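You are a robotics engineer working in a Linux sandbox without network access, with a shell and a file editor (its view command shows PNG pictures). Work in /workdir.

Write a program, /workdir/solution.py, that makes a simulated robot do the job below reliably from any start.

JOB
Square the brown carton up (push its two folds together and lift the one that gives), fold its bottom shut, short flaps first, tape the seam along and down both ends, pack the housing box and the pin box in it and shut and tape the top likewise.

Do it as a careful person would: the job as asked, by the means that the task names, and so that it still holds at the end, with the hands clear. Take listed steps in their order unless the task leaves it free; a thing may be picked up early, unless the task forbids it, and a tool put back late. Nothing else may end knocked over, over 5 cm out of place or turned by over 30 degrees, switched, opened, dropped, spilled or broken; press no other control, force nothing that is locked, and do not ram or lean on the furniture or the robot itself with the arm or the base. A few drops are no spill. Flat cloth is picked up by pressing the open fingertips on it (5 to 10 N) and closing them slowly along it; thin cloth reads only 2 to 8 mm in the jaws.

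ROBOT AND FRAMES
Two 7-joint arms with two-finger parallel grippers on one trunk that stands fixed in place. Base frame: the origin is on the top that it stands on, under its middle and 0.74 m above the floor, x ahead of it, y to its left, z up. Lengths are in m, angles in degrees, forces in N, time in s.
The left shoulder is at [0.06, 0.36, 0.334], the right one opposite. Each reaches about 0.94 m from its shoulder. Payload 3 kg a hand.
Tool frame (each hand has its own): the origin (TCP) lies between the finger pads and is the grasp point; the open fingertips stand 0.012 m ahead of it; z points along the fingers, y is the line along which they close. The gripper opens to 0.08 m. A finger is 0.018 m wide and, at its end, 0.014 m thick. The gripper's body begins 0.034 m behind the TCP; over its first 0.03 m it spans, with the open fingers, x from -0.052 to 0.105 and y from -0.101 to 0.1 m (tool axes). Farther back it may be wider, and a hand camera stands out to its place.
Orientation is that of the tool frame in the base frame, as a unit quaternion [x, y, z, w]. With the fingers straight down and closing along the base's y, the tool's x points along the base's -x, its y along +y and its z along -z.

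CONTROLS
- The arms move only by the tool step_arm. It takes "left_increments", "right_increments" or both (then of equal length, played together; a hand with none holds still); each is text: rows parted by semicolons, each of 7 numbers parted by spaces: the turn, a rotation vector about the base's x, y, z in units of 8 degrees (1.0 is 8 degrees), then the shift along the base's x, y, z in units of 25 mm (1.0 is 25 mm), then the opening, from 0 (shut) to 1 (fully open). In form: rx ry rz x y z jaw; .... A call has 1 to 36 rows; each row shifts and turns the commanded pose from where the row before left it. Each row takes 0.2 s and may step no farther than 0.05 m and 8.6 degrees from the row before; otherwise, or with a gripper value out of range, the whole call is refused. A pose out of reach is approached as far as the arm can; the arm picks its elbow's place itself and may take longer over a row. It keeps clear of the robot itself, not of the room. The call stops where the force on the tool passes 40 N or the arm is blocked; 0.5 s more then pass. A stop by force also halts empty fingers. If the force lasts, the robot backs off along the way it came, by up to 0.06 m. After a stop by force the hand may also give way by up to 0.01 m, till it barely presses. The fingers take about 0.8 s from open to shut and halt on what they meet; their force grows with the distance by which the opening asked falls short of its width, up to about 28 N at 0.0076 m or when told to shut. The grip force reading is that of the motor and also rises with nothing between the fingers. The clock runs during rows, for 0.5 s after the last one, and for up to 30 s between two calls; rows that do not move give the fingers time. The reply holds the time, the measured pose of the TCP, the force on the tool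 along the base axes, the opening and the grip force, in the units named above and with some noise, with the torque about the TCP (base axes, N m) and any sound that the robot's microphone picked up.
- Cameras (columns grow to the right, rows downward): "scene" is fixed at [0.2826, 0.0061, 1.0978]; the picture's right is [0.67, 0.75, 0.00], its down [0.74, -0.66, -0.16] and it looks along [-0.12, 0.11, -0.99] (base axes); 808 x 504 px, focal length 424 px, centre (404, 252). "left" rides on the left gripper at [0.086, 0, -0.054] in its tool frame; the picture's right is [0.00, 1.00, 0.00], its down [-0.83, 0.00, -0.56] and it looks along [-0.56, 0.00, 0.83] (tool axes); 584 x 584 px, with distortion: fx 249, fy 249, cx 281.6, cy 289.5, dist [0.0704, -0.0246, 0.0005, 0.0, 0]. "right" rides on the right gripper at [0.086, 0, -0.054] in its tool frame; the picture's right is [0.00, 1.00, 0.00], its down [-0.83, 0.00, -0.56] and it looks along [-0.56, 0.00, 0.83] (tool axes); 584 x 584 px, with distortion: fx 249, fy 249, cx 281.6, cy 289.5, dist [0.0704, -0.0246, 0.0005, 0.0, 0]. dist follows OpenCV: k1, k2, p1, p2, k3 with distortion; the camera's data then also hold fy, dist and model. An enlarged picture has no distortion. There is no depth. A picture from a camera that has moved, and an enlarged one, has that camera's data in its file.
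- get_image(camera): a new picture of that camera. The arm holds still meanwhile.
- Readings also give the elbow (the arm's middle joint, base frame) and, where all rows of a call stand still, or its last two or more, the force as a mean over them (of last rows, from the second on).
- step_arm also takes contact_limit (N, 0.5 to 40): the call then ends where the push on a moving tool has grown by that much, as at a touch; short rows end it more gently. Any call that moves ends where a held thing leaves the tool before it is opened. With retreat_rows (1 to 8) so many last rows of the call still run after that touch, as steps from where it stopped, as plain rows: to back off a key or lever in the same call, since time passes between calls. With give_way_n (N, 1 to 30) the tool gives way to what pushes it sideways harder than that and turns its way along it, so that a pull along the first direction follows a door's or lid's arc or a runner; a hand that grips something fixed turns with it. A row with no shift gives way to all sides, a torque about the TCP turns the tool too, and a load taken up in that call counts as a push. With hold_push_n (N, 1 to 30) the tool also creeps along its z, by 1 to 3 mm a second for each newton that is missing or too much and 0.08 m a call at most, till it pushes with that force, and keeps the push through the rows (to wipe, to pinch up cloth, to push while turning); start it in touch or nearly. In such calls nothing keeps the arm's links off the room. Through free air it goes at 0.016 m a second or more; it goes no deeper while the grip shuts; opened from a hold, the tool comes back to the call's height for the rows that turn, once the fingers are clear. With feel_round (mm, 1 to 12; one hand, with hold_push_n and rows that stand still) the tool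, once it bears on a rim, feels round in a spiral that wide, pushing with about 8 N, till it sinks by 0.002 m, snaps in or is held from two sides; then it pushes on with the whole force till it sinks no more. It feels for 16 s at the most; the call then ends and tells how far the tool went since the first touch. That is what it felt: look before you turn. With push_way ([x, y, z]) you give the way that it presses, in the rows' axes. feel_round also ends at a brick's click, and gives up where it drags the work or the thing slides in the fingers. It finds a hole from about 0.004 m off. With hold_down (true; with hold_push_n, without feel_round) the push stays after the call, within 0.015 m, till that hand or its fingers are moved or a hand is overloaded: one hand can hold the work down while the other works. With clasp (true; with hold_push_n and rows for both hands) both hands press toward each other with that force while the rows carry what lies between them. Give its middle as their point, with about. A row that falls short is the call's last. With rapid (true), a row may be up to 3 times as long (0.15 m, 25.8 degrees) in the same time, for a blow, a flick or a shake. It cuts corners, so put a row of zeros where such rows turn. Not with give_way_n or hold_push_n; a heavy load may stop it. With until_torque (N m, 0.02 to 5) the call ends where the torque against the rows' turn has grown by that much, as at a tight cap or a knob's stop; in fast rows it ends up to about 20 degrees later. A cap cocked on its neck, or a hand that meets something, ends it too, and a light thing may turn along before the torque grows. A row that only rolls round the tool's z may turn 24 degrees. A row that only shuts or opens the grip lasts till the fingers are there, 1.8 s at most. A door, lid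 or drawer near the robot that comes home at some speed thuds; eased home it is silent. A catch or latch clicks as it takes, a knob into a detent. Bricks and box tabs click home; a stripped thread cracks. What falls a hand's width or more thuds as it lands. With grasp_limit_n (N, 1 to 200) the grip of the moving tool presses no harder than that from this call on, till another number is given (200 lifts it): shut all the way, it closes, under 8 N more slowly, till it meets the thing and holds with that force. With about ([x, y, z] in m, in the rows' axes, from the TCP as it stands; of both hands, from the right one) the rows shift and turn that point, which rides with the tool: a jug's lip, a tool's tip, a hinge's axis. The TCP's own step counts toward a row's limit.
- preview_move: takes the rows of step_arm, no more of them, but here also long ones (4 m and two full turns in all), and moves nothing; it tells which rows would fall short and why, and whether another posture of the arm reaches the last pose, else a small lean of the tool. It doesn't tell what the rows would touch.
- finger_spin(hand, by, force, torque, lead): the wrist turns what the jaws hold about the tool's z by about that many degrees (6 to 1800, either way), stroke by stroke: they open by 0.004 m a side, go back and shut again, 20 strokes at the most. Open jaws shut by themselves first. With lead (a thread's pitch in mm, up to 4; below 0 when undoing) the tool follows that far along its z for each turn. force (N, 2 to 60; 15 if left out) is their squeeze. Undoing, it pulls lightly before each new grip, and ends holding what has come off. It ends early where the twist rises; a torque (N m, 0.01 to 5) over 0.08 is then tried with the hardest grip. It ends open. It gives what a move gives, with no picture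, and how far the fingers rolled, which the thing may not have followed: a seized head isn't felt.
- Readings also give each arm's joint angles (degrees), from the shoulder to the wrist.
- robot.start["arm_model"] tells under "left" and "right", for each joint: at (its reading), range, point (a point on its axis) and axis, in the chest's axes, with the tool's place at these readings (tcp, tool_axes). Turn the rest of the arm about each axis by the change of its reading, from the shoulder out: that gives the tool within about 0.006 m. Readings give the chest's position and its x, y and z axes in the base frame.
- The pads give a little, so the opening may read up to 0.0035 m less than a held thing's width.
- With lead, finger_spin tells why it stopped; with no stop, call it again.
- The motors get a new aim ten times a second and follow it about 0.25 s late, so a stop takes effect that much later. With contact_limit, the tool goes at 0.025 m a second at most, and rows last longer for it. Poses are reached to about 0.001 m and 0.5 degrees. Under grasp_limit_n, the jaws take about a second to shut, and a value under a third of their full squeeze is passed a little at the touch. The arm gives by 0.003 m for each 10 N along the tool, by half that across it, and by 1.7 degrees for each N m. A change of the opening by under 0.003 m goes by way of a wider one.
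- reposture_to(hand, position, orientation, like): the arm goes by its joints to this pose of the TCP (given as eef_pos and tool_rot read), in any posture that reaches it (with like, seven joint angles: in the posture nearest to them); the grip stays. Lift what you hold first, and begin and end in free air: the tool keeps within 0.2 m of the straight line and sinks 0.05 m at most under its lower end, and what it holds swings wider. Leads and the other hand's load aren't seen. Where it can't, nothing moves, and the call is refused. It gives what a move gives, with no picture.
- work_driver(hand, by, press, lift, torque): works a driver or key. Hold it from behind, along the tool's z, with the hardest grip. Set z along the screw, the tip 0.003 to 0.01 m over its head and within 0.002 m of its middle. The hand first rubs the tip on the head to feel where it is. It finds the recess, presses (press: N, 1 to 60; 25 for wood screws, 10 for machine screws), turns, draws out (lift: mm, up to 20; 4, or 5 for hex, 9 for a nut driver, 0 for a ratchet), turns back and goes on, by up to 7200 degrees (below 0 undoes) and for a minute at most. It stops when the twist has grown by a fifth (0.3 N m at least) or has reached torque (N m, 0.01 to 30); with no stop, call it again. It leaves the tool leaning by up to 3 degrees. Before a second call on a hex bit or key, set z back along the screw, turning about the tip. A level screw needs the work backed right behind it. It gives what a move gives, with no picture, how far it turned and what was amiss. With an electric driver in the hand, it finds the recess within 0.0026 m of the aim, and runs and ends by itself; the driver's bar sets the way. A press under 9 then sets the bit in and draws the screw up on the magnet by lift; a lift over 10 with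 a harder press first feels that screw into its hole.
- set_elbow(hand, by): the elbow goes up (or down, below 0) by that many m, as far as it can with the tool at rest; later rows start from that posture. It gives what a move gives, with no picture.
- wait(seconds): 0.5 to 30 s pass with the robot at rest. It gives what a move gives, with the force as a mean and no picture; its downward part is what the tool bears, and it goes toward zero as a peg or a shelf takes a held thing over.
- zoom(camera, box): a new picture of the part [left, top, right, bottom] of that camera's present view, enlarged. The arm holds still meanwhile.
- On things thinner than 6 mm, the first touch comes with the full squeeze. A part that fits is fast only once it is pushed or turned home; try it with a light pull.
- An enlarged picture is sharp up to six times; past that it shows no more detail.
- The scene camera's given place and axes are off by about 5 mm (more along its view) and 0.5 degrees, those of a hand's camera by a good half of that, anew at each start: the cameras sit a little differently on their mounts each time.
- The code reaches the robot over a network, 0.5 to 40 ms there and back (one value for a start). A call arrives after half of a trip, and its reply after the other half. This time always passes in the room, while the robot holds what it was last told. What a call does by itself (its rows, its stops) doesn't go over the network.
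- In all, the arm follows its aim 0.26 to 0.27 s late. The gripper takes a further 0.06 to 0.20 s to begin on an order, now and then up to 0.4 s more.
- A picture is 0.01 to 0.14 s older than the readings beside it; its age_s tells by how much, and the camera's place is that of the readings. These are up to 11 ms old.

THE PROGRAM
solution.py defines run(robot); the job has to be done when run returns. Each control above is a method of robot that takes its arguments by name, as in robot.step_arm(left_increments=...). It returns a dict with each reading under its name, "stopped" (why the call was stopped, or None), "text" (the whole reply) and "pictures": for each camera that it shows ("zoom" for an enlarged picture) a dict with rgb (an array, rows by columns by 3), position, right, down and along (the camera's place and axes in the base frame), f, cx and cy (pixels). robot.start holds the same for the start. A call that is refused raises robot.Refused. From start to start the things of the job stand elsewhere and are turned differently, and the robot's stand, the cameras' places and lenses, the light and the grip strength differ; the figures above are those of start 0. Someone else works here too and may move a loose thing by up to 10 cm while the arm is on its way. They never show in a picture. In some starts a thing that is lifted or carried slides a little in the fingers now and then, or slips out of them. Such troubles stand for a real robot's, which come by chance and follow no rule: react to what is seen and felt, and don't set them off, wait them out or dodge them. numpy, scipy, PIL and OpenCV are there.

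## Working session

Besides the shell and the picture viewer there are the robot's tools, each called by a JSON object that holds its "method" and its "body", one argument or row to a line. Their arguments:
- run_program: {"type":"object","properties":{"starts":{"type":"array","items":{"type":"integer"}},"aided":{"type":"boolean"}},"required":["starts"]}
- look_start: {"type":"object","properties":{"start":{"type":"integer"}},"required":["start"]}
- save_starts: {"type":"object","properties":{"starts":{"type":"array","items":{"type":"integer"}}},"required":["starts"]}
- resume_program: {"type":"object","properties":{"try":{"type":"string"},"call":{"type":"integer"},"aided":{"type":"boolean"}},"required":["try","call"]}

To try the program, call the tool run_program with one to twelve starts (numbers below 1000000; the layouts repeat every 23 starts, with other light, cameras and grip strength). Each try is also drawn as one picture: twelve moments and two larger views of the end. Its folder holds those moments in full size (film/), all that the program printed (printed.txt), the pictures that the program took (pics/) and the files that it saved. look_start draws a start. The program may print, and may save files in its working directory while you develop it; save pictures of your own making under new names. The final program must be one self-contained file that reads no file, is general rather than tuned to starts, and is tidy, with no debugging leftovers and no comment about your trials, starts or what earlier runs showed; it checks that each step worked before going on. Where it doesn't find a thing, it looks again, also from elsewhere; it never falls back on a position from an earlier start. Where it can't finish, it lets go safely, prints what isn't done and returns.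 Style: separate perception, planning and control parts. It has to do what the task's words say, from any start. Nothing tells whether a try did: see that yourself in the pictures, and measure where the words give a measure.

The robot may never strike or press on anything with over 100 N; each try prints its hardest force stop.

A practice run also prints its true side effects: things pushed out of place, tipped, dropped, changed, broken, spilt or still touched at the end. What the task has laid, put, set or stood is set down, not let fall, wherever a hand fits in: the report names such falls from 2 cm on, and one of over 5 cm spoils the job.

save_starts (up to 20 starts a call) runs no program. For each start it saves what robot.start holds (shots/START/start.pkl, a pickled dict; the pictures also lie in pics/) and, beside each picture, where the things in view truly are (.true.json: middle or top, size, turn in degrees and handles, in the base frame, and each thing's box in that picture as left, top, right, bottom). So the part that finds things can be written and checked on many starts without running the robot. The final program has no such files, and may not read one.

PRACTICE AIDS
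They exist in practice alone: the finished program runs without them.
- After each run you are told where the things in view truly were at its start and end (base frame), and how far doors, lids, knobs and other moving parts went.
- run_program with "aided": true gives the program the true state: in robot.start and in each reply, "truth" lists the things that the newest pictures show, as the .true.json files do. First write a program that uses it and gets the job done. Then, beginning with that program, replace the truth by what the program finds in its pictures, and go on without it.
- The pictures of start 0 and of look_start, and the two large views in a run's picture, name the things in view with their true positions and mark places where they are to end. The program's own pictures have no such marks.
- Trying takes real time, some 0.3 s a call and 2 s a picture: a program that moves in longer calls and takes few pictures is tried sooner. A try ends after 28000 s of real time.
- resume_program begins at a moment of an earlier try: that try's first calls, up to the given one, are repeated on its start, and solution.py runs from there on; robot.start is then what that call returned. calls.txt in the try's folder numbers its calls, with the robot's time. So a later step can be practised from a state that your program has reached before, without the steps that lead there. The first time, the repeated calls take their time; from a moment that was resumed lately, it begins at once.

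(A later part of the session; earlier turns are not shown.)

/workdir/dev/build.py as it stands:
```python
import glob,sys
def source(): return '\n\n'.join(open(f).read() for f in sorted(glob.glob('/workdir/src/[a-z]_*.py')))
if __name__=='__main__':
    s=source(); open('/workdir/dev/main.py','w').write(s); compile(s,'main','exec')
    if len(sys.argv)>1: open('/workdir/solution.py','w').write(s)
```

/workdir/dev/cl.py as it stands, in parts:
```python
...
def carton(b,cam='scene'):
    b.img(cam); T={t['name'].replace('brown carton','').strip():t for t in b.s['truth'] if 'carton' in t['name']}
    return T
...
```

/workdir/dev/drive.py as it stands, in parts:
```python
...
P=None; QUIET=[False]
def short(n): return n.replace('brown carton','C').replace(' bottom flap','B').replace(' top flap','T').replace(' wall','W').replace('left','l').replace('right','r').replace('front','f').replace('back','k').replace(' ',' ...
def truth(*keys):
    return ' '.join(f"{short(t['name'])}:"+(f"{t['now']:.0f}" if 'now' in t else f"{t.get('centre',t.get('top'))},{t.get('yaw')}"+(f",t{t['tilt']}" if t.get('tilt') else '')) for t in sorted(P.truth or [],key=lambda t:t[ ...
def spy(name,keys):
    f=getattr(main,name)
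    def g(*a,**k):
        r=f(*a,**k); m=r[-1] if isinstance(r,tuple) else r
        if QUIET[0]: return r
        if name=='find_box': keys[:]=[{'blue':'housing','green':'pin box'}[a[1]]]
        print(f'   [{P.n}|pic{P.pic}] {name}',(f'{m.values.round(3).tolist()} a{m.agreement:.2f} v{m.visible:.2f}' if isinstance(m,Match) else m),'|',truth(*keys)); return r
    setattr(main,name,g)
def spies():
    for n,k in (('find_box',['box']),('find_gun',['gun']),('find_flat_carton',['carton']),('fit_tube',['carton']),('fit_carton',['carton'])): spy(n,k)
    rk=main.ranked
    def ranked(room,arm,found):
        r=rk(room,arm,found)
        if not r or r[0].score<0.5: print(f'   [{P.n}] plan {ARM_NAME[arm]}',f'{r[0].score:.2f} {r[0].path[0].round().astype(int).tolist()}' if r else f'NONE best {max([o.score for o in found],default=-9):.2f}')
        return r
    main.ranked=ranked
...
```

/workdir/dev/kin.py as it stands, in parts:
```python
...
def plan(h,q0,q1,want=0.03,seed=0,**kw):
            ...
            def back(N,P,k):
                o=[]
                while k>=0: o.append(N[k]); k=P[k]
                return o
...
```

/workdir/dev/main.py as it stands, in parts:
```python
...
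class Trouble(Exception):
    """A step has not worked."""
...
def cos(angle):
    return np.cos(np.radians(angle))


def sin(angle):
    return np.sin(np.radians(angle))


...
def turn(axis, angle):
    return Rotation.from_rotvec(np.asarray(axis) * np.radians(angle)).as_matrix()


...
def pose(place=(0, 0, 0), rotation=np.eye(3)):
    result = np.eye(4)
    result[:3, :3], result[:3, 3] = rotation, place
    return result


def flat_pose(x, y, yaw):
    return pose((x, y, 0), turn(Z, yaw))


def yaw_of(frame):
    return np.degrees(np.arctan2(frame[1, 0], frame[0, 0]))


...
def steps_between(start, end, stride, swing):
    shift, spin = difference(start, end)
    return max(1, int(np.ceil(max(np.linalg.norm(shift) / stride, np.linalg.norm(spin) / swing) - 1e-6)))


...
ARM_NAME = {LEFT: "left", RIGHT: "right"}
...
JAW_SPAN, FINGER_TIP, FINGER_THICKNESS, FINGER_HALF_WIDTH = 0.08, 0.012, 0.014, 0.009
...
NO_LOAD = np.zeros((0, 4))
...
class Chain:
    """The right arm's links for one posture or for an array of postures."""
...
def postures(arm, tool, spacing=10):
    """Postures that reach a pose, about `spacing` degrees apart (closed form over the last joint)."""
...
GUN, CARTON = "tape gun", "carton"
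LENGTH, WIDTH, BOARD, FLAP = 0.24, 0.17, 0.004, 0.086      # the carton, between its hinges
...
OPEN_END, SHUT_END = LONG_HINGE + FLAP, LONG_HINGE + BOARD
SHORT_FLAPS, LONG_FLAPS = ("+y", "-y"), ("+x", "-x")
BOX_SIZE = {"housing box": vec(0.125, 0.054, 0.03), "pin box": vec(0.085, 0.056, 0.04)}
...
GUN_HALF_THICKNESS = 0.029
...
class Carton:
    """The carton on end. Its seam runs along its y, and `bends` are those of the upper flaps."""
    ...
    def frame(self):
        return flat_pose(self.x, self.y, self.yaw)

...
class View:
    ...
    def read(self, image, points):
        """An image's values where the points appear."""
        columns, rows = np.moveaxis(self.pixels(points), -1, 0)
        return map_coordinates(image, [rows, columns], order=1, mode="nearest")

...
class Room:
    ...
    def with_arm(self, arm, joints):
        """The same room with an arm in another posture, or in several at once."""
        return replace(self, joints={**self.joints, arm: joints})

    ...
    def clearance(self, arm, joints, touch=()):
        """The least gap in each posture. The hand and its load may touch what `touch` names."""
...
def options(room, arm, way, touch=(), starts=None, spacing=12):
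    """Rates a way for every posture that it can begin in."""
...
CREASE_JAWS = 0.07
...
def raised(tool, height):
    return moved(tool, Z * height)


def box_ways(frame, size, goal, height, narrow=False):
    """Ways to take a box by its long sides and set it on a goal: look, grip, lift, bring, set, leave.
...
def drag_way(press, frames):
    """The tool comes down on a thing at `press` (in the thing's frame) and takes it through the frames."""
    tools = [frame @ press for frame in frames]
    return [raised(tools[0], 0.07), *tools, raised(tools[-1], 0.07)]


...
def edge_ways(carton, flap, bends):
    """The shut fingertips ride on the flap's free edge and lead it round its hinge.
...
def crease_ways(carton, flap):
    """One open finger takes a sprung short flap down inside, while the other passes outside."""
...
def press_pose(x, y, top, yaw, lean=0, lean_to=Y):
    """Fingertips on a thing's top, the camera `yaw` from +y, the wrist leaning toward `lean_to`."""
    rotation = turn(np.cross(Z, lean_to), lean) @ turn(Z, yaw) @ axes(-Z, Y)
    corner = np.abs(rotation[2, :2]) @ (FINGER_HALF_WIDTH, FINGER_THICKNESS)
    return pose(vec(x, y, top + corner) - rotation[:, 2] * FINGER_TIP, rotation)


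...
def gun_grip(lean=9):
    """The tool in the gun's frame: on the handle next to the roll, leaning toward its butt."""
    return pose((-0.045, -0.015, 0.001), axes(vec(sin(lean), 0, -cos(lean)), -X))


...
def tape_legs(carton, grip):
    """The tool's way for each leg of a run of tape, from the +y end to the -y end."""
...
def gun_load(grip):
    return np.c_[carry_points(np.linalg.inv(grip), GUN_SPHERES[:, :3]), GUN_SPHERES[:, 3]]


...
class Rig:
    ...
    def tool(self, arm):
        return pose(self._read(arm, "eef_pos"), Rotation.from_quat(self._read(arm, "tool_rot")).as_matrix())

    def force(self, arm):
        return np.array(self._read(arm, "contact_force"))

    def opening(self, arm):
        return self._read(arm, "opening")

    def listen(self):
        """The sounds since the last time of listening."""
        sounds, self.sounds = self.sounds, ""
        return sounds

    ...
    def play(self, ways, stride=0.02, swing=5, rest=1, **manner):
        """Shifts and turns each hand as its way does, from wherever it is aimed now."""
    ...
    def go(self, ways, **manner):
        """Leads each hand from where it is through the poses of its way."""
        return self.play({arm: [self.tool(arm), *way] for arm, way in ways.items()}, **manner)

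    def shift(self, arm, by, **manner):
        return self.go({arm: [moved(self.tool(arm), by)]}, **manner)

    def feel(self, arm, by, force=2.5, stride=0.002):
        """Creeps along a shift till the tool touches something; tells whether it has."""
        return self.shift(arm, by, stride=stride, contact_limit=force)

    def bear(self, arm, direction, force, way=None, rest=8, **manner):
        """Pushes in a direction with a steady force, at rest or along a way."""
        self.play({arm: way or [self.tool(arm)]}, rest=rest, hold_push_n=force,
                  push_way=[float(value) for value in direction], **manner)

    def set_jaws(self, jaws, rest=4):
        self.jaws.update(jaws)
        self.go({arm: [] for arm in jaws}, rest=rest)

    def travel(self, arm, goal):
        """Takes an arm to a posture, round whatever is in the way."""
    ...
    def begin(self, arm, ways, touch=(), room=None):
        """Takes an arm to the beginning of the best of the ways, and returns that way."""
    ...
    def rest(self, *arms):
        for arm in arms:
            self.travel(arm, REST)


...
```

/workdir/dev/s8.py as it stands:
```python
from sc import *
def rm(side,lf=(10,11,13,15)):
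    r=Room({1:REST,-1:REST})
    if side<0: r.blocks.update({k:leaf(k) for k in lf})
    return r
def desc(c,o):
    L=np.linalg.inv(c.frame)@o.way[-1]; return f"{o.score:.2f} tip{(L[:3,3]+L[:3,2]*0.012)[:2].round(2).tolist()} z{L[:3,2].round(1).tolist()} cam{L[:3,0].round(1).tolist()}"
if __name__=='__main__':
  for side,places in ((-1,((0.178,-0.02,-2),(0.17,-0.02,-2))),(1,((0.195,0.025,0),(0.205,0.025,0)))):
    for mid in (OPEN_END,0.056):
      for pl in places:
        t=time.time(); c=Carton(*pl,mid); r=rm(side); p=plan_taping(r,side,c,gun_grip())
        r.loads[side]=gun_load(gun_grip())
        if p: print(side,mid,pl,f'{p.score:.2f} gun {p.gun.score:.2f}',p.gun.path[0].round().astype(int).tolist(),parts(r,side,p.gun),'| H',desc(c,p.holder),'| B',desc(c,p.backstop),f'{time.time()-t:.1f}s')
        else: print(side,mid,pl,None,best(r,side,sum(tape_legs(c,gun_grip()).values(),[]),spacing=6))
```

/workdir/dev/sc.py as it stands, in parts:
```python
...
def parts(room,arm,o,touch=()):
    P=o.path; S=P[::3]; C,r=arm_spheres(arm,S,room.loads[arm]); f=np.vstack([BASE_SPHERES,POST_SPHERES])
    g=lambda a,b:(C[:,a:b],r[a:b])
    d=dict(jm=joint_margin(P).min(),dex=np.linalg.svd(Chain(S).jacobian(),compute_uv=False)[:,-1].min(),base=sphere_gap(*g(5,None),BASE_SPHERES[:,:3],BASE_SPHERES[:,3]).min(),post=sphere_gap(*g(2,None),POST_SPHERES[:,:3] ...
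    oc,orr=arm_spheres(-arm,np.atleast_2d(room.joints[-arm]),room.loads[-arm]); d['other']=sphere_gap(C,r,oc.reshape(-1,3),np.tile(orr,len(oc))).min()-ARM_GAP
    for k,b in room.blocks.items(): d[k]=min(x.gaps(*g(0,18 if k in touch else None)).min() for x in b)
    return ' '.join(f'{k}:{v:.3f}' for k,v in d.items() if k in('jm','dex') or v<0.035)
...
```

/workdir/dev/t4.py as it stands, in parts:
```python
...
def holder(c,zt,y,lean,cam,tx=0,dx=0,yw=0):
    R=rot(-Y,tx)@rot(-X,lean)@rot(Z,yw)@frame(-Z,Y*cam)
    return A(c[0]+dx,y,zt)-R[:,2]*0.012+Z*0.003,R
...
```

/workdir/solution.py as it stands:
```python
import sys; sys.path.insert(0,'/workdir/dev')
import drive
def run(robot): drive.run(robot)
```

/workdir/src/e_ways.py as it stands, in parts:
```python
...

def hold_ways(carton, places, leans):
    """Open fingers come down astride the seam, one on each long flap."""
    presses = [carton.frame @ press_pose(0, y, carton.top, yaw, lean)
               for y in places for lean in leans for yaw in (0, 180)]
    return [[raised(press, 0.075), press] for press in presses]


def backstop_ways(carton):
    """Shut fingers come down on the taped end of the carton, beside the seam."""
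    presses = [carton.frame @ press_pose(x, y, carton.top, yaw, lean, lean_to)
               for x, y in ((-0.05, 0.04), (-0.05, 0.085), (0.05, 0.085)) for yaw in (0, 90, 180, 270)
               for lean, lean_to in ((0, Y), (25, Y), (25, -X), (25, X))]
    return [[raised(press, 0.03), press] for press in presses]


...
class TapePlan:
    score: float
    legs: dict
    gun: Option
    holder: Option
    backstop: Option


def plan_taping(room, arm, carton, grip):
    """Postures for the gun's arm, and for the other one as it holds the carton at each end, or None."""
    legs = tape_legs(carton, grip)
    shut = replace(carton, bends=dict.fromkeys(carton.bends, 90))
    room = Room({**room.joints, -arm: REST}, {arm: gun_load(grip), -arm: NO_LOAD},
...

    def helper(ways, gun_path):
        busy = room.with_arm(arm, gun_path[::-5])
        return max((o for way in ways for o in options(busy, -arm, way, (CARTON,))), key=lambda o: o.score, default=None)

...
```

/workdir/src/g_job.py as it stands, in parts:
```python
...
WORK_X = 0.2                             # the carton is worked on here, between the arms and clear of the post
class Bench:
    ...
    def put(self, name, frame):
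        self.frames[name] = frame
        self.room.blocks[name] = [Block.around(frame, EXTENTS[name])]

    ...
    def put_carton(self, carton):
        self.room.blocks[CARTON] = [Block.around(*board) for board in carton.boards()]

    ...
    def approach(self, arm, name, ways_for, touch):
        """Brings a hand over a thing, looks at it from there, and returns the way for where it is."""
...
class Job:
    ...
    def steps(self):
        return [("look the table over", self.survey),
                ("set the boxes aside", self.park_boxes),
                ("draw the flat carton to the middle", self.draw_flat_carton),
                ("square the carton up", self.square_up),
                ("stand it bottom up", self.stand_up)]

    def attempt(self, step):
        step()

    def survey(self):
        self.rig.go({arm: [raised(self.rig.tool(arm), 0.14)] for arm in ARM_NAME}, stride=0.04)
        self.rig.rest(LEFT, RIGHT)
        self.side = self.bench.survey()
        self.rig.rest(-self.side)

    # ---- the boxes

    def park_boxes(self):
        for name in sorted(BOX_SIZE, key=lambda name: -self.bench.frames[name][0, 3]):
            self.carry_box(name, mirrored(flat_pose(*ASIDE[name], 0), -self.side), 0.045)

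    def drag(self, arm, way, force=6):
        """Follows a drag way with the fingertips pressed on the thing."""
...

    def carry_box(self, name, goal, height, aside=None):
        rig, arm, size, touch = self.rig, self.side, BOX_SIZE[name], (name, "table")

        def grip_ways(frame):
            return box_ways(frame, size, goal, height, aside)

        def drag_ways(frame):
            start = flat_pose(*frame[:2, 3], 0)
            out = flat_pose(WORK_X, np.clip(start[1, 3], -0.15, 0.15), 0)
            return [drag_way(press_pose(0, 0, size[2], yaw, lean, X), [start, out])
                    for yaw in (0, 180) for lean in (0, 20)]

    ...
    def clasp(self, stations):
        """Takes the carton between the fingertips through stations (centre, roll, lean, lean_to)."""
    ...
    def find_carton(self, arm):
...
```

```bash
cd /workdir/dev; cat > s10.py <<'E'
from s8 import *
side=-1
for mid in (OPEN_END,0.056):
    c=Carton(0.178,-0.02,-2,mid); r=rm(side); r.loads[side]=gun_load(gun_grip())
    legs=tape_legs(c,gun_grip()); first=sum([legs[k] for k in ('near','up','over','lock')],[]); w=sum(legs.values(),[])
    for q in postures(side,w[0],6):
        o=options(r,side,first,starts=q[None])[0]; f=options(r,side,w,starts=q[None])[0]
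        if o.score<0: continue
        busy=r.with_arm(side,o.path[::-5]); H=[]
        for y in (-0.09,-0.065,-0.03):
          for yaw in (0,30,-30):
            for lean in (15,30,45):
              for cam in (0,180):
                press=c.frame@press_pose(0,y,c.top,yaw+cam,lean,turn(Z,yaw)@Y)
                x=options(busy,-side,[raised(press,0.01),press],spacing=15)
                if x: H.append((round(float(x[0].score),2),y,yaw,lean,cam))
        print(q.round().astype(int).tolist(),'elbow',Chain(q).elbow.round(2),f'{o.score:.2f}',parts(r,side,o),f'| all {f.score:.2f}',parts(r,side,f),sorted(H)[::-1][:2])
    print()
E
time python3 s10.py
```

```text
[85, 64, -45, 64, 99, 133, 94] elbow [ 0.15 -0.06  0.42] 0.74 jm:25.500 dex:0.081 base:0.023 other:0.022 | all -0.15 jm:9.857 dex:0.023 base:0.023 self:-0.005 other:0.022 []
[88, 68, -53, 64, 107, 138, 94] elbow [ 0.14 -0.05  0.41] 0.74 jm:24.500 dex:0.082 base:0.023 other:0.022 | all -0.43 jm:17.920 dex:0.082 base:0.023 self:-0.013 other:0.022 []
[91, 72, -61, 65, 115, 141, 96] elbow [ 0.13 -0.05  0.4 ] 0.74 jm:23.000 dex:0.082 base:0.023 other:0.022 | all -0.67 jm:18.193 dex:0.082 base:0.023 post:0.014 self:-0.020 fold:0.000 other:0.022 []
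[93, 75, -65, 65, 121, 144, 98] elbow [ 0.12 -0.04  0.39] 0.74 jm:21.106 dex:0.083 base:0.023 post:0.026 other:0.022 | all -1.31 jm:2.233 dex:0.063 base:0.023 post:-0.011 self:-0.025 fold:-0.040 other:0.022 []
[94, 78, -70, 66, 128, 146, 100] elbow [ 0.11 -0.04  0.37] 0.45 jm:16.098 dex:0.084 base:0.023 post:0.016 fold:0.024 other:0.022 | all -4.12 jm:-65.894 dex:0.084 base:0.023 post:-0.017 self:-0.035 fold:-0.076 other:0.022 []
[95, 81, -75, 67, 135, 148, 102] elbow [ 0.11 -0.04  0.36] 0.23 jm:12.080 dex:0.085 base:0.023 post:0.009 fold:0.012 other:0.022 | all -4.08 jm:-65.231 dex:0.085 base:0.023 post:-0.018 self:-0.035 fold:-0.066 other:0.022 []
[96, 84, -79, 67, 141, 150, 104] elbow [ 0.11 -0.04  0.35] 0.06 jm:9.569 dex:0.086 base:0.023 post:0.007 fold:0.003 other:0.022 | all -4.07 jm:-65.133 dex:0.086 base:0.023 post:-0.018 self:-0.035 fold:-0.058 other:0.022 []
[-95, -64, 135, 64, 99, 133, 94] elbow [ 0.15 -0.06  0.42] 0.74 jm:25.500 dex:0.081 base:0.023 other:0.022 | all -0.15 jm:17.694 dex:0.023 base:0.023 self:-0.005 other:0.022 []
[-92, -68, 127, 64, 107, 138, 94] elbow [ 0.14 -0.05  0.41] 0.74 jm:24.500 dex:0.082 base:0.023 other:0.022 | all -0.43 jm:17.920 dex:0.082 base:0.023 self:-0.013 other:0.022 []
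[-89, -72, 119, 65, 115, 141, 96] elbow [ 0.13 -0.05  0.4 ] 0.74 jm:23.000 dex:0.082 base:0.023 other:0.022 | all -0.67 jm:18.193 dex:0.082 base:0.023 post:0.014 self:-0.020 fold:0.000 other:0.022 []
[-87, -75, 115, 65, 121, 144, 98] elbow [ 0.12 -0.04  0.39] 0.74 jm:21.106 dex:0.083 base:0.023 post:0.026 other:0.022 | all -1.31 jm:2.233 dex:0.063 base:0.023 post:-0.011 self:-0.025 fold:-0.040 other:0.022 []
[-86, -78, 110, 66, 128, 146, 100] elbow [ 0.11 -0.04  0.37] 0.45 jm:16.098 dex:0.084 base:0.023 post:0.016 fold:0.024 other:0.022 | all -4.12 jm:-65.894 dex:0.084 base:0.023 post:-0.017 self:-0.035 fold:-0.076 other:0.022 []
[-85, -81, 105, 67, 135, 148, 102] elbow [ 0.11 -0.04  0.36] 0.23 jm:12.080 dex:0.085 base:0.023 post:0.009 fold:0.012 other:0.022 | all -4.08 jm:-65.231 dex:0.085 base:0.023 post:-0.018 self:-0.035 fold:-0.066 other:0.022 []
[-84, -84, 101, 67, 141, 150, 104] elbow [ 0.11 -0.04  0.35] 0.06 jm:9.569 dex:0.086 base:0.023 post:0.007 fold:0.003 other:0.022 | all -4.07 jm:-65.133 dex:0.086 base:0.023 post:-0.018 self:-0.035 fold:-0.058 other:0.022 []
[73, 58, -22, 64, 81, 123, 94] elbow [ 0.18 -0.07  0.44] 0.74 jm:25.500 dex:0.082 base:0.023 other:0.022 | all -0.69 jm:15.968 dex:0.082 base:0.023 self:-0.022 other:0.022 [(0.14, -0.065, 30, 45, 180), (0.14, -0.065, 30, 45, 0)]
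[70, 57, -16, 64, 76, 121, 94] elbow [ 0.19 -0.08  0.44] 0.74 jm:25.000 dex:0.082 base:0.023 other:0.022 | all -0.43 jm:16.290 dex:0.082 base:0.023 self:-0.014 other:0.022 [(0.14, -0.065, 30, 45, 180), (0.14, -0.065, 30, 45, 0)]
[64, 56, -6, 65, 70, 117, 95] elbow [ 0.2  -0.09  0.45] 0.74 jm:24.000 dex:0.083 base:0.023 other:0.022 | all -0.01 jm:16.592 dex:0.083 base:0.023 self:-0.001 other:0.022 [(0.34, -0.03, 30, 30, 180), (0.14, -0.065, 30, 45, 180)]
[60, 55, 1, 65, 65, 114, 96] elbow [ 0.21 -0.09  0.45] 0.74 jm:23.000 dex:0.083 base:0.023 other:0.022 | all 0.31 jm:16.754 dex:0.083 base:0.023 self:0.008 other:0.022 [(0.34, -0.03, 30, 30, 180), (0.14, -0.065, 30, 45, 180)]
[56, 55, 8, 65, 61, 112, 97] elbow [ 0.22 -0.1   0.45] 0.74 jm:22.000 dex:0.083 base:0.023 other:0.022 | all 0.57 jm:16.869 dex:0.083 base:0.023 self:0.016 other:0.022 [(0.34, -0.03, 30, 30, 180), (0.29, -0.065, 30, 30, 180)]
[51, 56, 16, 66, 55, 109, 98] elbow [ 0.23 -0.11  0.44] 0.74 jm:20.500 dex:0.082 base:0.023 other:0.022 | all 0.74 jm:17.001 dex:0.082 base:0.023 self:0.026 other:0.022 [(0.54, -0.065, 30, 30, 180), (0.54, -0.065, 30, 30, 0)]
[47, 57, 23, 66, 51, 106, 100] elbow [ 0.24 -0.11  0.44] 0.74 jm:19.000 dex:0.082 base:0.023 other:0.022 | all 0.74 jm:17.110 dex:0.082 base:0.023 self:0.035 other:0.022 [(0.65, -0.09, 30, 30, 180), (0.64, -0.09, 30, 30, 0)]
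[44, 59, 29, 67, 46, 104, 102] elbow [ 0.25 -0.12  0.44] 0.74 jm:17.500 dex:0.081 base:0.023 other:0.022 | all 0.74 jm:17.211 dex:0.081 base:0.023 self:0.027 other:0.022 [(0.66, -0.09, 30, 30, 180), (0.64, -0.09, 30, 30, 0)]
[40, 61, 36, 67, 41, 102, 104] elbow [ 0.27 -0.13  0.43] 0.74 jm:15.500 dex:0.081 base:0.023 other:0.022 | all 0.55 jm:15.500 dex:0.081 base:0.023 self:0.016 other:0.022 [(0.86, -0.03, 30, 15, 180), (0.73, -0.09, 0, 30, 180)]
[36, 63, 42, 68, 36, 100, 106] elbow [ 0.28 -0.13  0.42] 0.74 jm:13.500 dex:0.080 base:0.023 other:0.022 | all 0.21 jm:13.500 dex:0.080 base:0.023 self:0.006 other:0.022 [(0.88, -0.03, 30, 15, 180), (0.73, -0.09, 0, 30, 180)]
[33, 66, 49, 68, 31, 98, 108] elbow [ 0.29 -0.14  0.41] 0.68 jm:10.874 dex:0.080 base:0.023 other:0.022 | all -1.02 jm:10.874 dex:0.042 base:0.023 self:-0.032 other:0.022 [(1.03, -0.065, 30, 15, 180), (0.89, -0.065, 30, 15, 0)]
[30, 69, 56, 68, 25, 96, 111] elbow [ 0.3  -0.15  0.4 ] 0.47 jm:7.554 dex:0.079 base:0.023 other:0.022 | all -1.05 jm:7.554 dex:0.079 base:0.023 self:-0.033 other:0.022 [(1.19, -0.09, 30, 15, 180), (1.03, -0.065, 30, 15, 180)]
[27, 73, 62, 69, 19, 94, 114] elbow [ 0.31 -0.15  0.39] 0.26 jm:4.184 dex:0.079 base:0.023 other:0.022 | all -1.04 jm:4.184 dex:0.079 base:0.023 self:-0.032 other:0.022 [(1.25, -0.09, 30, 15, 180), (1.03, -0.065, 30, 15, 180)]
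[-107, -58, 158, 64, 81, 123, 94] elbow [ 0.18 -0.07  0.44] 0.40 jm:6.341 dex:0.082 base:0.023 other:0.022 | all -0.69 jm:6.341 dex:0.082 base:0.023 self:-0.022 other:0.022 [(0.14, -0.065, 30, 45, 180), (0.14, -0.065, 30, 45, 0)]
[-131, -57, -160, 66, 52, 107, 100] elbow [ 0.24 -0.11  0.44] 0.25 jm:3.992 dex:0.082 base:0.023 other:0.022 | all -1.47 jm:-23.465 dex:0.082 base:0.023 self:0.032 other:0.022 [(0.54, -0.065, 30, 30, 180), (0.54, -0.065, 30, 30, 0)]
[-135, -58, -153, 66, 48, 105, 101] elbow [ 0.25 -0.12  0.44] 0.65 jm:10.435 dex:0.082 base:0.023 other:0.022 | all -0.96 jm:-15.318 dex:0.082 base:0.023 self:0.029 other:0.022 [(0.66, -0.09, 30, 30, 180), (0.64, -0.09, 30, 30, 0)]
[-139, -60, -146, 67, 42, 103, 103] elbow [ 0.26 -0.12  0.43] 0.45 jm:7.263 dex:0.081 base:0.023 other:0.022 | all -1.29 jm:-20.578 dex:0.081 base:0.023 self:0.019 other:0.022 [(0.74, -0.03, 30, 15, 180), (0.73, -0.09, 0, 30, 180)]
[-143, -62, -140, 67, 38, 100, 105] elbow [ 0.27 -0.13  0.43] 0.04 jm:0.604 dex:0.080 base:0.023 other:0.022 | all -1.93 jm:-30.868 dex:0.080 base:0.023 self:0.008 other:0.022 [(0.88, -0.03, 30, 15, 180), (0.73, -0.09, 0, 30, 180)]

[80, 71, -38, 60, 95, 129, 89] elbow [ 0.16 -0.05  0.38] 0.60 jm:28.464 dex:0.074 base:0.015 other:0.022 | all -0.97 jm:15.214 dex:0.045 base:0.015 self:-0.029 other:0.022 13:0.007 []
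[84, 73, -46, 60, 102, 132, 90] elbow [ 0.15 -0.05  0.37] 0.60 jm:25.665 dex:0.074 base:0.015 other:0.022 | all -0.78 jm:16.437 dex:0.061 base:0.015 self:-0.023 other:0.022 13:0.007 []
[87, 77, -53, 60, 110, 136, 90] elbow [ 0.14 -0.05  0.36] 0.60 jm:22.446 dex:0.075 base:0.015 other:0.022 | all -1.00 jm:17.332 dex:0.023 base:0.015 post:0.021 self:-0.030 fold:0.032 other:0.022 13:0.007 []
[89, 80, -60, 61, 118, 139, 92] elbow [ 0.14 -0.04  0.35] 0.51 jm:19.020 dex:0.075 base:0.015 post:0.018 other:0.022 | all -1.09 jm:15.498 dex:0.075 base:0.015 post:-0.017 self:-0.032 fold:-0.009 other:0.022 13:0.007 []
[91, 83, -65, 61, 124, 141, 94] elbow [ 0.13 -0.04  0.34] 0.15 jm:16.291 dex:0.076 base:0.015 post:0.007 other:0.022 | all -1.54 jm:-5.634 dex:0.035 base:0.015 post:-0.029 self:-0.033 fold:-0.045 other:0.022 13:0.007 []
[-100, -71, 142, 60, 95, 129, 89] elbow [ 0.16 -0.05  0.38] 0.60 jm:21.896 dex:0.074 base:0.015 other:0.022 | all -0.97 jm:15.214 dex:0.045 base:0.015 self:-0.029 other:0.022 13:0.007 []
[-96, -73, 134, 60, 102, 132, 90] elbow [ 0.15 -0.05  0.37] 0.60 jm:25.665 dex:0.074 base:0.015 other:0.022 | all -0.78 jm:16.437 dex:0.061 base:0.015 self:-0.023 other:0.022 13:0.007 []
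[-93, -77, 127, 60, 110, 136, 90] elbow [ 0.14 -0.05  0.36] 0.60 jm:22.446 dex:0.075 base:0.015 other:0.022 | all -1.00 jm:17.332 dex:0.023 base:0.015 post:0.021 self:-0.030 fold:0.032 other:0.022 13:0.007 []
[-91, -80, 120, 61, 118, 139, 92] elbow [ 0.14 -0.04  0.35] 0.51 jm:19.020 dex:0.075 base:0.015 post:0.018 other:0.022 | all -1.09 jm:15.498 dex:0.075 base:0.015 post:-0.017 self:-0.032 fold:-0.009 other:0.022 13:0.007 []
[-89, -83, 115, 61, 124, 141, 94] elbow [ 0.13 -0.04  0.34] 0.15 jm:16.291 dex:0.076 base:0.015 post:0.007 other:0.022 | all -1.54 jm:-5.634 dex:0.035 base:0.015 post:-0.029 self:-0.033 fold:-0.045 other:0.022 13:0.007 []
[75, 67, -27, 60, 85, 124, 89] elbow [ 0.18 -0.06  0.39] 0.60 jm:30.000 dex:0.074 base:0.015 other:0.022 | all -0.74 jm:15.815 dex:0.031 base:0.015 self:-0.023 other:0.022 13:0.007 []
[71, 66, -18, 60, 78, 120, 90] elbow [ 0.19 -0.07  0.39] 0.60 jm:29.500 dex:0.074 base:0.015 other:0.022 | all -0.35 jm:16.166 dex:0.074 base:0.015 self:-0.011 other:0.022 13:0.007 []
[65, 64, -8, 60, 70, 116, 90] elbow [ 0.2  -0.07  0.4 ] 0.60 jm:28.500 dex:0.074 base:0.015 other:0.022 | all 0.11 jm:16.344 dex:0.074 base:0.015 self:0.003 other:0.022 13:0.007 [(-0.11, -0.03, 30, 30, 180), (-0.16, -0.03, 30, 30, 0)]
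[61, 64, -1, 60, 65, 113, 92] elbow [ 0.22 -0.08  0.4 ] 0.60 jm:27.500 dex:0.074 base:0.015 other:0.022 | all 0.33 jm:16.417 dex:0.074 base:0.015 self:0.013 other:0.022 13:0.007 [(0.08, -0.03, 30, 30, 180), (-0.03, -0.065, 30, 30, 0)]
[58, 64, 5, 61, 60, 111, 92] elbow [ 0.22 -0.08  0.4 ] 0.60 jm:26.500 dex:0.074 base:0.015 other:0.022 | all 0.33 jm:16.461 dex:0.074 base:0.015 self:0.021 other:0.022 13:0.007 [(0.08, -0.03, 30, 30, 180), (-0.03, -0.065, 30, 30, 0)]
[53, 65, 13, 61, 54, 108, 94] elbow [ 0.24 -0.09  0.4 ] 0.60 jm:25.000 dex:0.074 base:0.015 other:0.022 | all 0.33 jm:16.505 dex:0.074 base:0.015 self:0.031 other:0.022 13:0.007 [(0.17, -0.09, 30, 30, 0), (0.08, -0.03, 30, 30, 180)]
[50, 65, 20, 62, 49, 105, 96] elbow [ 0.25 -0.1   0.39] 0.60 jm:23.500 dex:0.073 base:0.015 other:0.022 | all 0.33 jm:16.535 dex:0.073 base:0.015 self:0.034 other:0.022 13:0.007 [(0.33, -0.09, 0, 30, 180), (0.21, -0.09, 0, 30, 0)]
[45, 67, 27, 62, 43, 103, 98] elbow [ 0.26 -0.11  0.39] 0.60 jm:21.500 dex:0.073 base:0.015 other:0.022 | all 0.33 jm:16.564 dex:0.073 base:0.015 self:0.023 other:0.022 13:0.007 [(0.38, -0.09, 0, 30, 180), (0.21, -0.09, 0, 30, 0)]
[42, 69, 34, 63, 38, 101, 100] elbow [ 0.27 -0.11  0.38] 0.60 jm:19.500 dex:0.073 base:0.015 other:0.022 | all 0.33 jm:16.588 dex:0.073 base:0.015 self:0.010 other:0.022 13:0.007 [(0.6, -0.09, 0, 30, 180), (0.21, -0.09, 0, 30, 0)]
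[38, 71, 41, 63, 32, 98, 102] elbow [ 0.28 -0.12  0.38] 0.60 jm:17.000 dex:0.072 base:0.015 other:0.022 | all -0.26 jm:16.585 dex:0.072 base:0.015 self:-0.009 other:0.022 13:0.007 [(0.6, -0.09, 0, 30, 180), (0.36, -0.09, 30, 15, 180)]
[35, 74, 47, 64, 26, 97, 104] elbow [ 0.29 -0.13  0.37] 0.60 jm:14.500 dex:0.072 base:0.015 other:0.022 | all -1.02 jm:14.500 dex:0.072 base:0.015 self:-0.030 other:0.022 13:0.007 [(0.6, -0.09, 0, 30, 180), (0.5, -0.03, -30, 15, 180)]
[32, 78, 54, 64, 19, 95, 108] elbow [ 0.3  -0.13  0.35] 0.60 jm:11.227 dex:0.071 base:0.015 other:0.022 | all -1.02 jm:11.227 dex:0.071 base:0.015 self:-0.031 other:0.022 13:0.007 [(0.6, -0.09, 0, 30, 180), (0.57, -0.09, 0, 15, 180)]
[29, 81, 60, 65, 13, 94, 110] elbow [ 0.3  -0.14  0.34] 0.48 jm:7.709 dex:0.071 base:0.015 other:0.022 11:0.035 | all -1.00 jm:7.709 dex:0.071 base:0.015 self:-0.030 other:0.022 11:0.035 13:0.007 [(0.7, -0.09, 0, 15, 0), (0.67, -0.09, -30, 30, 180)]
[27, 85, 66, 65, 7, 93, 114] elbow [ 0.31 -0.15  0.33] 0.26 jm:4.162 dex:0.071 base:0.015 other:0.022 11:0.032 | all -0.98 jm:4.162 dex:0.071 base:0.015 self:-0.030 other:0.022 11:0.032 13:0.007 [(0.87, -0.065, -30, 15, 0), (0.76, -0.065, -30, 15, 180)]
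[-105, -67, 153, 60, 85, 124, 89] elbow [ 0.18 -0.06  0.39] 0.60 jm:11.065 dex:0.074 base:0.015 other:0.022 | all -0.74 jm:11.065 dex:0.031 base:0.015 self:-0.023 other:0.022 13:0.007 []
[-130, -65, -160, 62, 49, 105, 96] elbow [ 0.25 -0.1   0.39] 0.20 jm:3.223 dex:0.073 base:0.015 other:0.022 | all -1.05 jm:-16.863 dex:0.073 base:0.015 self:0.034 other:0.022 13:0.007 [(0.33, -0.09, 0, 30, 180), (0.21, -0.09, 0, 30, 0)]
[-135, -67, -153, 62, 43, 103, 98] elbow [ 0.26 -0.11  0.39] 0.60 jm:10.981 dex:0.073 base:0.015 other:0.022 | all -1.22 jm:-19.478 dex:0.073 base:0.015 self:0.023 other:0.022 13:0.007 [(0.38, -0.09, 0, 30, 180), (0.21, -0.09, 0, 30, 0)]
[-138, -69, -146, 63, 38, 101, 100] elbow [ 0.27 -0.11  0.38] 0.46 jm:7.415 dex:0.073 base:0.015 other:0.022 | all -2.00 jm:-31.939 dex:0.073 base:0.015 self:0.010 other:0.022 13:0.007 [(0.6, -0.09, 0, 30, 180), (0.21, -0.09, 0, 30, 0)]
[-142, -71, -139, 63, 32, 98, 102] elbow [ 0.28 -0.12  0.38] 0.00 jm:0.034 dex:0.072 base:0.015 other:0.022 | all -3.21 jm:-51.299 dex:0.072 base:0.015 self:-0.009 other:0.022 13:0.007 [(0.6, -0.09, 0, 30, 180), (0.36, -0.09, 30, 15, 180)]

real	0m26.467s
user	0m23.177s
sys	0m2.973s
```

```bash
cd /workdir; python3 - <<'E'
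s=open('src/e_ways.py').read()
i=s.index('def hold_ways'); j=s.index('def backstop_ways')
s=s[:i]+'''def hold_ways(carton):
    """Open fingers come down astride the seam, one on each long flap."""
    presses = [carton.frame @ press_pose(0, y, carton.top, skew + camera, lean, turn(Z, skew) @ Y)
               for y in (-0.085, -0.05) for skew, lean in ((0, 0), (0, 30), (25, 15), (25, 30)) for camera in (0, 180)]
    return [[raised(press, 0.075), press] for press in presses]


'''+s[j:]
i=s.index('    def helper(ways, gun_path)')
s=s[:i]+'''    guns = [gun for gun in options(room, arm, way, (CARTON,), spacing=4) if gun.score > 0]
    if not guns:
        return None
    holders, backstops = ([option for way in ways for option in options(room, -arm, way, (CARTON,)) if option.score > 0]
                          for ways in (hold_ways(carton), backstop_ways(carton)))

    def beside(helpers, gun_path):
        ends = np.array([helper.path[-1] for helper in helpers])
        gaps = room.with_arm(arm, gun_path[::-6]).clearance(-arm, ends, (CARTON,))
        return max((replace(helper, score=min(helper.score, gap / 0.03)) for helper, gap in zip(helpers, gaps)),
                   key=lambda helper: helper.score)

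    plans = [TapePlan(legs, gun, beside(holders, gun.path[:locked + 3]), beside(backstops[::2], gun.path[at_end:]))
             for gun in guns[:8] if holders and backstops]
    return max(plans, key=lambda plan: plan.score, default=None)
'''
s=s.replace('''    score: float
    legs: dict
    gun: Option
    holder: Option
    backstop: Option
''','''    legs: dict
    gun: Option
    holder: Option
    backstop: Option

    @property
    def score(self):
        scores = [min(option.score, 1) for option in (self.gun, self.holder, self.backstop)]
        return min(scores) + 0.05 * np.mean(scores)
''')
open('src/e_ways.py','w').write(s)
E
python3 dev/build.py; cd dev; cat > s9.py <<'E'
from s8 import *
side=int(sys.argv[1]); lf=eval(sys.argv[2])
for mid in (OPEN_END,0.056):
  t=time.time()
  for x in (0.172,0.18,0.19,0.205):
    row=[]
    for y in (-0.04,-0.02,0,0.02):
      for yaw in (-3,0):
        if (x>0.2)!=(side>0) and x!=0.19: continue
        p=plan_taping(rm(side,lf),side,Carton(x,y,yaw,mid),gun_grip()); row.append(f'{p.score:5.2f}' if p else '  -  ')
    print(side,lf,mid,x,*row)
  print(time.time()-t)
E
(python3 s9.py -1 '(13,11)' > /tmp/a.txt &  python3 s9.py 1 '()' >/tmp/b.txt; wait); cat /tmp/a.txt /tmp/b.txt
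```

```text
-1 (13, 11) 0.1365 0.172  0.63  0.22  0.70  0.20  0.56  0.12  0.29   -  
-1 (13, 11) 0.1365 0.18  0.75  0.49  0.76  0.47  0.63  0.34  0.53  0.06
-1 (13, 11) 0.1365 0.19  0.79  0.70  0.82  0.81  0.79  0.63  0.56  0.32
-1 (13, 11) 0.1365 0.205
31.3021023273468
-1 (13, 11) 0.056 0.172  0.31  0.23  0.24  0.19  0.24   -     -     -  
-1 (13, 11) 0.056 0.18  0.42   -    0.29   -    0.35  0.04  0.23   -  
-1 (13, 11) 0.056 0.19  0.12   -    0.15   -    0.18   -     -     -  
-1 (13, 11) 0.056 0.205
21.80111312866211
1 () 0.1365 0.172
1 () 0.1365 0.18
1 () 0.1365 0.19 -0.67  0.11 -1.49  0.34  0.21  0.35  0.24  0.37
1 () 0.1365 0.205 -1.32 -1.24 -1.87  0.28 -0.00  0.52  0.66  0.73
23.789649724960327
1 () 0.056 0.172
1 () 0.056 0.18
1 () 0.056 0.19  0.35  0.11  0.31  0.68  0.27  0.34  0.26  0.08
1 () 0.056 0.205 -0.45  0.28  0.52  0.39  0.78  0.79  0.77  0.54
22.689528465270996
```

```bash
cd /workdir; python3 - <<'E'
s=open('src/g_job.py').read()
s=s.replace('''                ("stand it bottom up", self.stand_up)]
''','''                ("stand it bottom up", self.stand_up),
                ("fold the bottom's short flaps", self.fold_short_flaps),
                ("fold the bottom's long flaps", self.fold_long_flaps),
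                ("bring it to the tape", self.bring_to_tape),
                ("tape the bottom", self.tape_seam),
                ("put the tape gun back", self.return_gun),
                ("turn the carton upright", self.turn_upright),
                ("pack the boxes", self.pack_boxes),
                ("fold the top's short flaps", self.fold_short_flaps),
                ("fold the top's long flaps", self.fold_long_flaps),
                ("bring it to the tape", self.bring_to_tape),
                ("tape the top", self.tape_seam),
                ("put the tape gun back", self.return_gun)]
''')
s=s.replace('''            return [drag_way(press_pose(0, 0, size[2], yaw, lean, X), [start, out])
                    for yaw in (0, 180) for lean in (0, 20)]''','''            return [drag_way(press_pose(0, 0, size[2], yaw, 35, turn(Z, arm * toward) @ X), [start, out])
                    for yaw in (0, 180, 180 - arm * 90) for toward in (0, 45)]''')
s=s.replace("def carry_box(self, name, goal, height, aside=None):","def carry_box(self, name, goal, height, narrow=False):").replace('''touch = self.rig, self.side, BOX_SIZE[name], (name, "table")''','''touch = self.rig, self.side, BOX_SIZE[name], (name, "table") + (CARTON,) * narrow''').replace("box_ways(frame, size, goal, height, aside)","box_ways(frame, size, goal, height, narrow)")
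s=s.replace('''    def attempt(self, step):
        step()
''','''    def attempt(self, step):
        for tries_left in range(3, -1, -1):
            try:
                return step()
            except Trouble as trouble:
                print(f"Trouble: {trouble}.")
                self.clear_hands()
                if not tries_left:
                    raise

    def clear_hands(self):
        for arm in ARM_NAME:
            if self.rig.tool(arm)[2, 3] < 0.3:
                self.rig.shift(arm, Z * 0.08, stride=0.01)
''')
s+='''
    def shift_carton(self, goal):
        """Slides the standing carton to a place, with light fingertips on its long flaps."""
        rig, arm = self.rig, -self.side
        for _ in range(5):
            carton = self.carton
            if steps_between(carton.frame, goal, 0.004, 1.2) == 1:
                return
            presses = [press_pose(0, 0, carton.top + 0.045 * cos(carton.bends["+x"]) / sin(carton.bends["+x"]), yaw) for yaw in (0, 180)]
            way = rig.begin(arm, [drag_way(press, [carton.frame, goal]) for press in presses], (CARTON,))
            rig.set_jaws({arm: JAW_SPAN})
            self.drag(arm, way, force=5)
            self.carton = replace(carton, x=goal[0, 3], y=goal[1, 3], yaw=yaw_of(goal))
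            self.bench.put_carton(self.carton)
            self.find_carton(arm)

    def turn_upright(self):
        self.find_carton(-self.side)
        self.shift_carton(flat_pose(WORK_X, 0, 0))
        carton, below = self.carton, 0.019
        start, air = raised(carton.frame, carton.middle - below), pose((0.235, 0, 0.18))
        middle = SHUT_END + 0.0015
        end = pose((WORK_X, 0, middle + below))
        self.clasp([(start, 176, 27, 9), (raised(start, 0.025), 176, 27, 9)]
                   + [(air, roll, 27, 9) for roll in np.linspace(176, -18, 21)]
                   + [(raised(end, 0.03), -18, 27, 20), (end, -18, 27, 20)])
        self.carton = Carton(WORK_X, 0, 0, middle)
        self.bench.put_carton(self.carton)
        self.rig.rest(self.side)
        self.find_carton(-self.side)

    def pack_boxes(self):
        floor = 2 * BOARD
        for name, size in BOX_SIZE.items():
            carton = self.find_carton(-self.side)
            self.rig.rest(-self.side)
            self.carry_box(name, raised(carton.frame, floor), carton.middle + OPEN_END + 0.015, narrow=True)
            self.rig.rest(self.side)
            floor += size[2]
        self.find_carton(-self.side)

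    # ---- the flaps

    def set_bend(self, flap, bend):
        self.carton.bends[flap] = bend
        self.bench.put_carton(self.carton)

    def fold_flap(self, flap):
        """Leads an upright flap down to level by its edge. It springs half way back."""
        rig, arm = self.rig, -self.side
        ways = [[raised(way[0], 0.03), *way] for way in edge_ways(self.carton, flap, range(0, 91, 5))]
        _, first, *arc = rig.begin(arm, ways, (CARTON,))
        rig.set_jaws({arm: 0})
        rig.go({arm: [raised(first, 0.006)]}, stride=0.01)
        if not rig.feel(arm, -Z * 0.013, force=2, stride=0.001):
            raise Trouble("the fingertips missed a flap's edge")
        arc = [raised(tool, rig.tool(arm)[2, 3] - first[2, 3] - 0.0008) for tool in arc]
        jammed = rig.go({arm: arc}, stride=0.004, rest=3, contact_limit=25)
        borne = rig.force(arm)[2]
        print("flap", flap, first[2, 3], arc[-1][2, 3], jammed, rig.force(arm))
        if jammed or borne < 1:
            raise Trouble("a flap did not follow the fingertips")
        rig.go({arm: [*arc[:6:-2], raised(arc[7], 0.05)]}, stride=0.008)
        self.set_bend(flap, 46)
        self.find_carton(arm)

    def crease_flap(self, flap):
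        """Pinches a short flap against its wall, so that it stays down by itself."""
        rig, arm = self.rig, -self.side
        ways = [[raised(way[0], 0.04), *way] for way in crease_ways(self.carton, flap)]
        way = rig.begin(arm, ways, (CARTON,))
        rig.set_jaws({arm: CREASE_JAWS})
        if rig.go({arm: way}, stride=0.005, contact_limit=20):
            raise Trouble("a finger met the carton's rim")
        for jaws in (0.05, 0.03, 0):
            rig.set_jaws({arm: jaws}, rest=3)
        rig.set_jaws({arm: 0}, rest=8)
        pinched = rig.opening(arm)
        print("crease", flap, pinched, rig.force(arm))
        for jaws in (0.03, 0.05, CREASE_JAWS):
            rig.set_jaws({arm: jaws}, rest=2)
        rig.go({arm: [way[-3], way[-5], raised(way[-5], 0.1)]}, stride=0.008)
        if not 0.007 < pinched < 0.025:
            raise Trouble("a short flap escaped the pinch")
        self.set_bend(flap, 93)
        self.find_carton(arm)

    def fold_short_flaps(self):
        for flap in SHORT_FLAPS:
            if self.carton.bends[flap] < 20:
                self.fold_flap(flap)
            if self.carton.bends[flap] < 80:
                self.crease_flap(flap)

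    def fold_long_flaps(self):
        for flap in LONG_FLAPS:
            if self.carton.bends[flap] < 20:
                self.fold_flap(flap)

    # ---- the tape

    def bring_to_tape(self):
        def rating(carton):
            plan = plan_taping(self.room, self.side, carton, gun_grip())
            return plan.score if plan else -1

        places = [replace(self.carton, x=x, y=0.024 * self.side, yaw=self.side - 2, shear=0) for x in (0.205, 0.19, 0.18)]
        self.shift_carton(max(places, key=rating).frame)

    def take_gun(self):
        rig, arm, grip = self.rig, self.side, gun_grip()

        def ways_for(frame):
            pick = raised(frame, GUN_HALF_THICKNESS) @ grip
            return [[raised(pick, 0.14), pick, raised(pick, 0.1)]]

        rig.set_jaws({arm: 0.06})
        above, pick, lifted = self.bench.approach(arm, GUN, ways_for, (GUN, "table"))
        rig.go({arm: [above, raised(pick, 0.04)]})
        if rig.go({arm: [pick]}, stride=0.005, contact_limit=6):
            raise Trouble("a finger met something beside the tape gun's handle")
        rig.set_jaws({arm: 0}, rest=8)
        if not 0.017 < rig.opening(arm) < 0.025:
            raise Trouble("the fingers missed the tape gun's handle")
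        self.gun_home = pick
        del self.room.blocks[GUN]
        self.room.loads[arm] = gun_load(grip)
        rig.go({arm: [lifted]}, stride=0.01)

    def return_gun(self):
        rig, arm, home = self.rig, self.side, self.gun_home
        rig.begin(arm, [[raised(home, 0.07), home]], ("table",))
        rig.go({arm: [raised(home, 0.015)]}, stride=0.01)
        if not rig.feel(arm, -Z * 0.025, force=3):
            raise Trouble("the tape gun found no ground")
        rig.set_jaws({arm: 0.06}, rest=6)
        self.room.loads[arm] = NO_LOAD
        self.bench.put(GUN, self.bench.frames[GUN])
        rig.shift(arm, Z * 0.1)
        rig.rest(arm)

    def hold(self, option, jaws, force):
        """The free hand presses on the carton's top, and keeps that up."""
        rig, arm = self.rig, -self.side
        rig.travel(arm, option.path[0])
        rig.set_jaws({arm: jaws})
        press = option.way[-1]
        rig.go({arm: [raised(press, 0.006)]}, stride=0.005, contact_limit=30)
        rig.bear(arm, -Z, force, rest=12, hold_down=True)
        return rig.tool(arm)[2, 3] - press[2, 3]

    def tape_seam(self):
        rig, arm, carton = self.rig, self.side, self.carton
        plan = plan_taping(self.room, arm, carton, gun_grip())
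        if not plan or plan.score <= 0:
            raise Trouble("the arms have no room to tape")
        print("plan", plan.score, plan.gun.score, plan.holder.score, plan.backstop.score)
        legs, along = plan.legs, carton.frame[:3, 1]
        gap = self.hold(plan.holder, JAW_SPAN, 25)
        print("hold", gap)
        if gap > 0.004:
            raise Trouble("the long flaps do not shut")
        self.bench.put_carton(replace(carton, bends=dict.fromkeys(carton.bends, 90)))
        self.take_gun()
        rig.travel(arm, plan.gun.path[0])
        rig.go({arm: legs["near"]}, stride=0.005)
        if not rig.feel(arm, -along * 0.025, force=3):
            raise Trouble("the roller found no wall")
        rig.listen()
        rig.bear(arm, -along, 7)
        rig.bear(arm, -along, 7, legs["up"], rest=1, stride=0.004, swing=2)
        print("up", rig.listen())
        rig.play({arm: legs["over"]}, stride=0.003)
        rig.bear(arm, -Z, 10)
        rig.bear(arm, -Z, 10, legs["lock"], rest=1, stride=0.004)
        print("lock", rig.listen())
        rig.shift(-arm, Z * 0.012, stride=0.004)
        rig.rest(-arm)
        rig.bear(arm, -Z, 10, rest=5)
        rig.bear(arm, -Z, 10, legs["along"], rest=1, stride=0.005, swing=2)
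        print("along", rig.listen())
        self.hold(plan.backstop, 0, 20)
        rig.bear(arm, -Z, 10, rest=5)
        rig.bear(arm, -Z, 10, legs["end"], rest=1, stride=0.004)
        rig.play({arm: legs["round"]}, stride=0.003)
        rig.bear(arm, along, 6)
        rig.bear(arm, along, 6, legs["down"], rest=1, stride=0.004)
        print("down", rig.listen())
        rig.bear(arm, along, 6, legs["cut"], rest=6, swing=1.5)
        print("cut", rig.listen())
        rig.play({arm: legs["away"]}, stride=0.005)
        rig.shift(-arm, Z * 0.03, stride=0.006)
        rig.rest(-arm)
        self.carton = replace(carton, bends=dict.fromkeys(carton.bends, 90))
'''
open('src/g_job.py','w').write(s)
E
python3 dev/build.py; sed -i 's/drive.run(robot.*)/drive.run(robot,until=7)/' solution.py
python3 - <<'E'
s=open('/workdir/dev/drive.py').read()
s=s.replace("""('fit_tube',['carton']),('fit_carton',['carton'])): spy(n,k)""","""('fit_tube',['carton']),('fit_carton',['carton'])): spy(n,k)""")
s=s.replace('''def truth(*keys):
''','''def truth(*keys):
    if keys==('carton',):
        T={short(t['name']):t for t in P.truth or [] if 'carton' in t['name']}
        W=[np.array(T[k]['centre']) for k in('ClW','CrW','CfW','CkW') if k in T]
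        return ' '.join(f"{k[1:]}:"+(f"{t['now']:.0f}" if 'now' in t else f"{t.get('centre',t.get('top'))},{t.get('yaw')}") for k,t in sorted(T.items()))
''')
open('/workdir/dev/drive.py','w').write(s)
E
```

```text
(no output)
```

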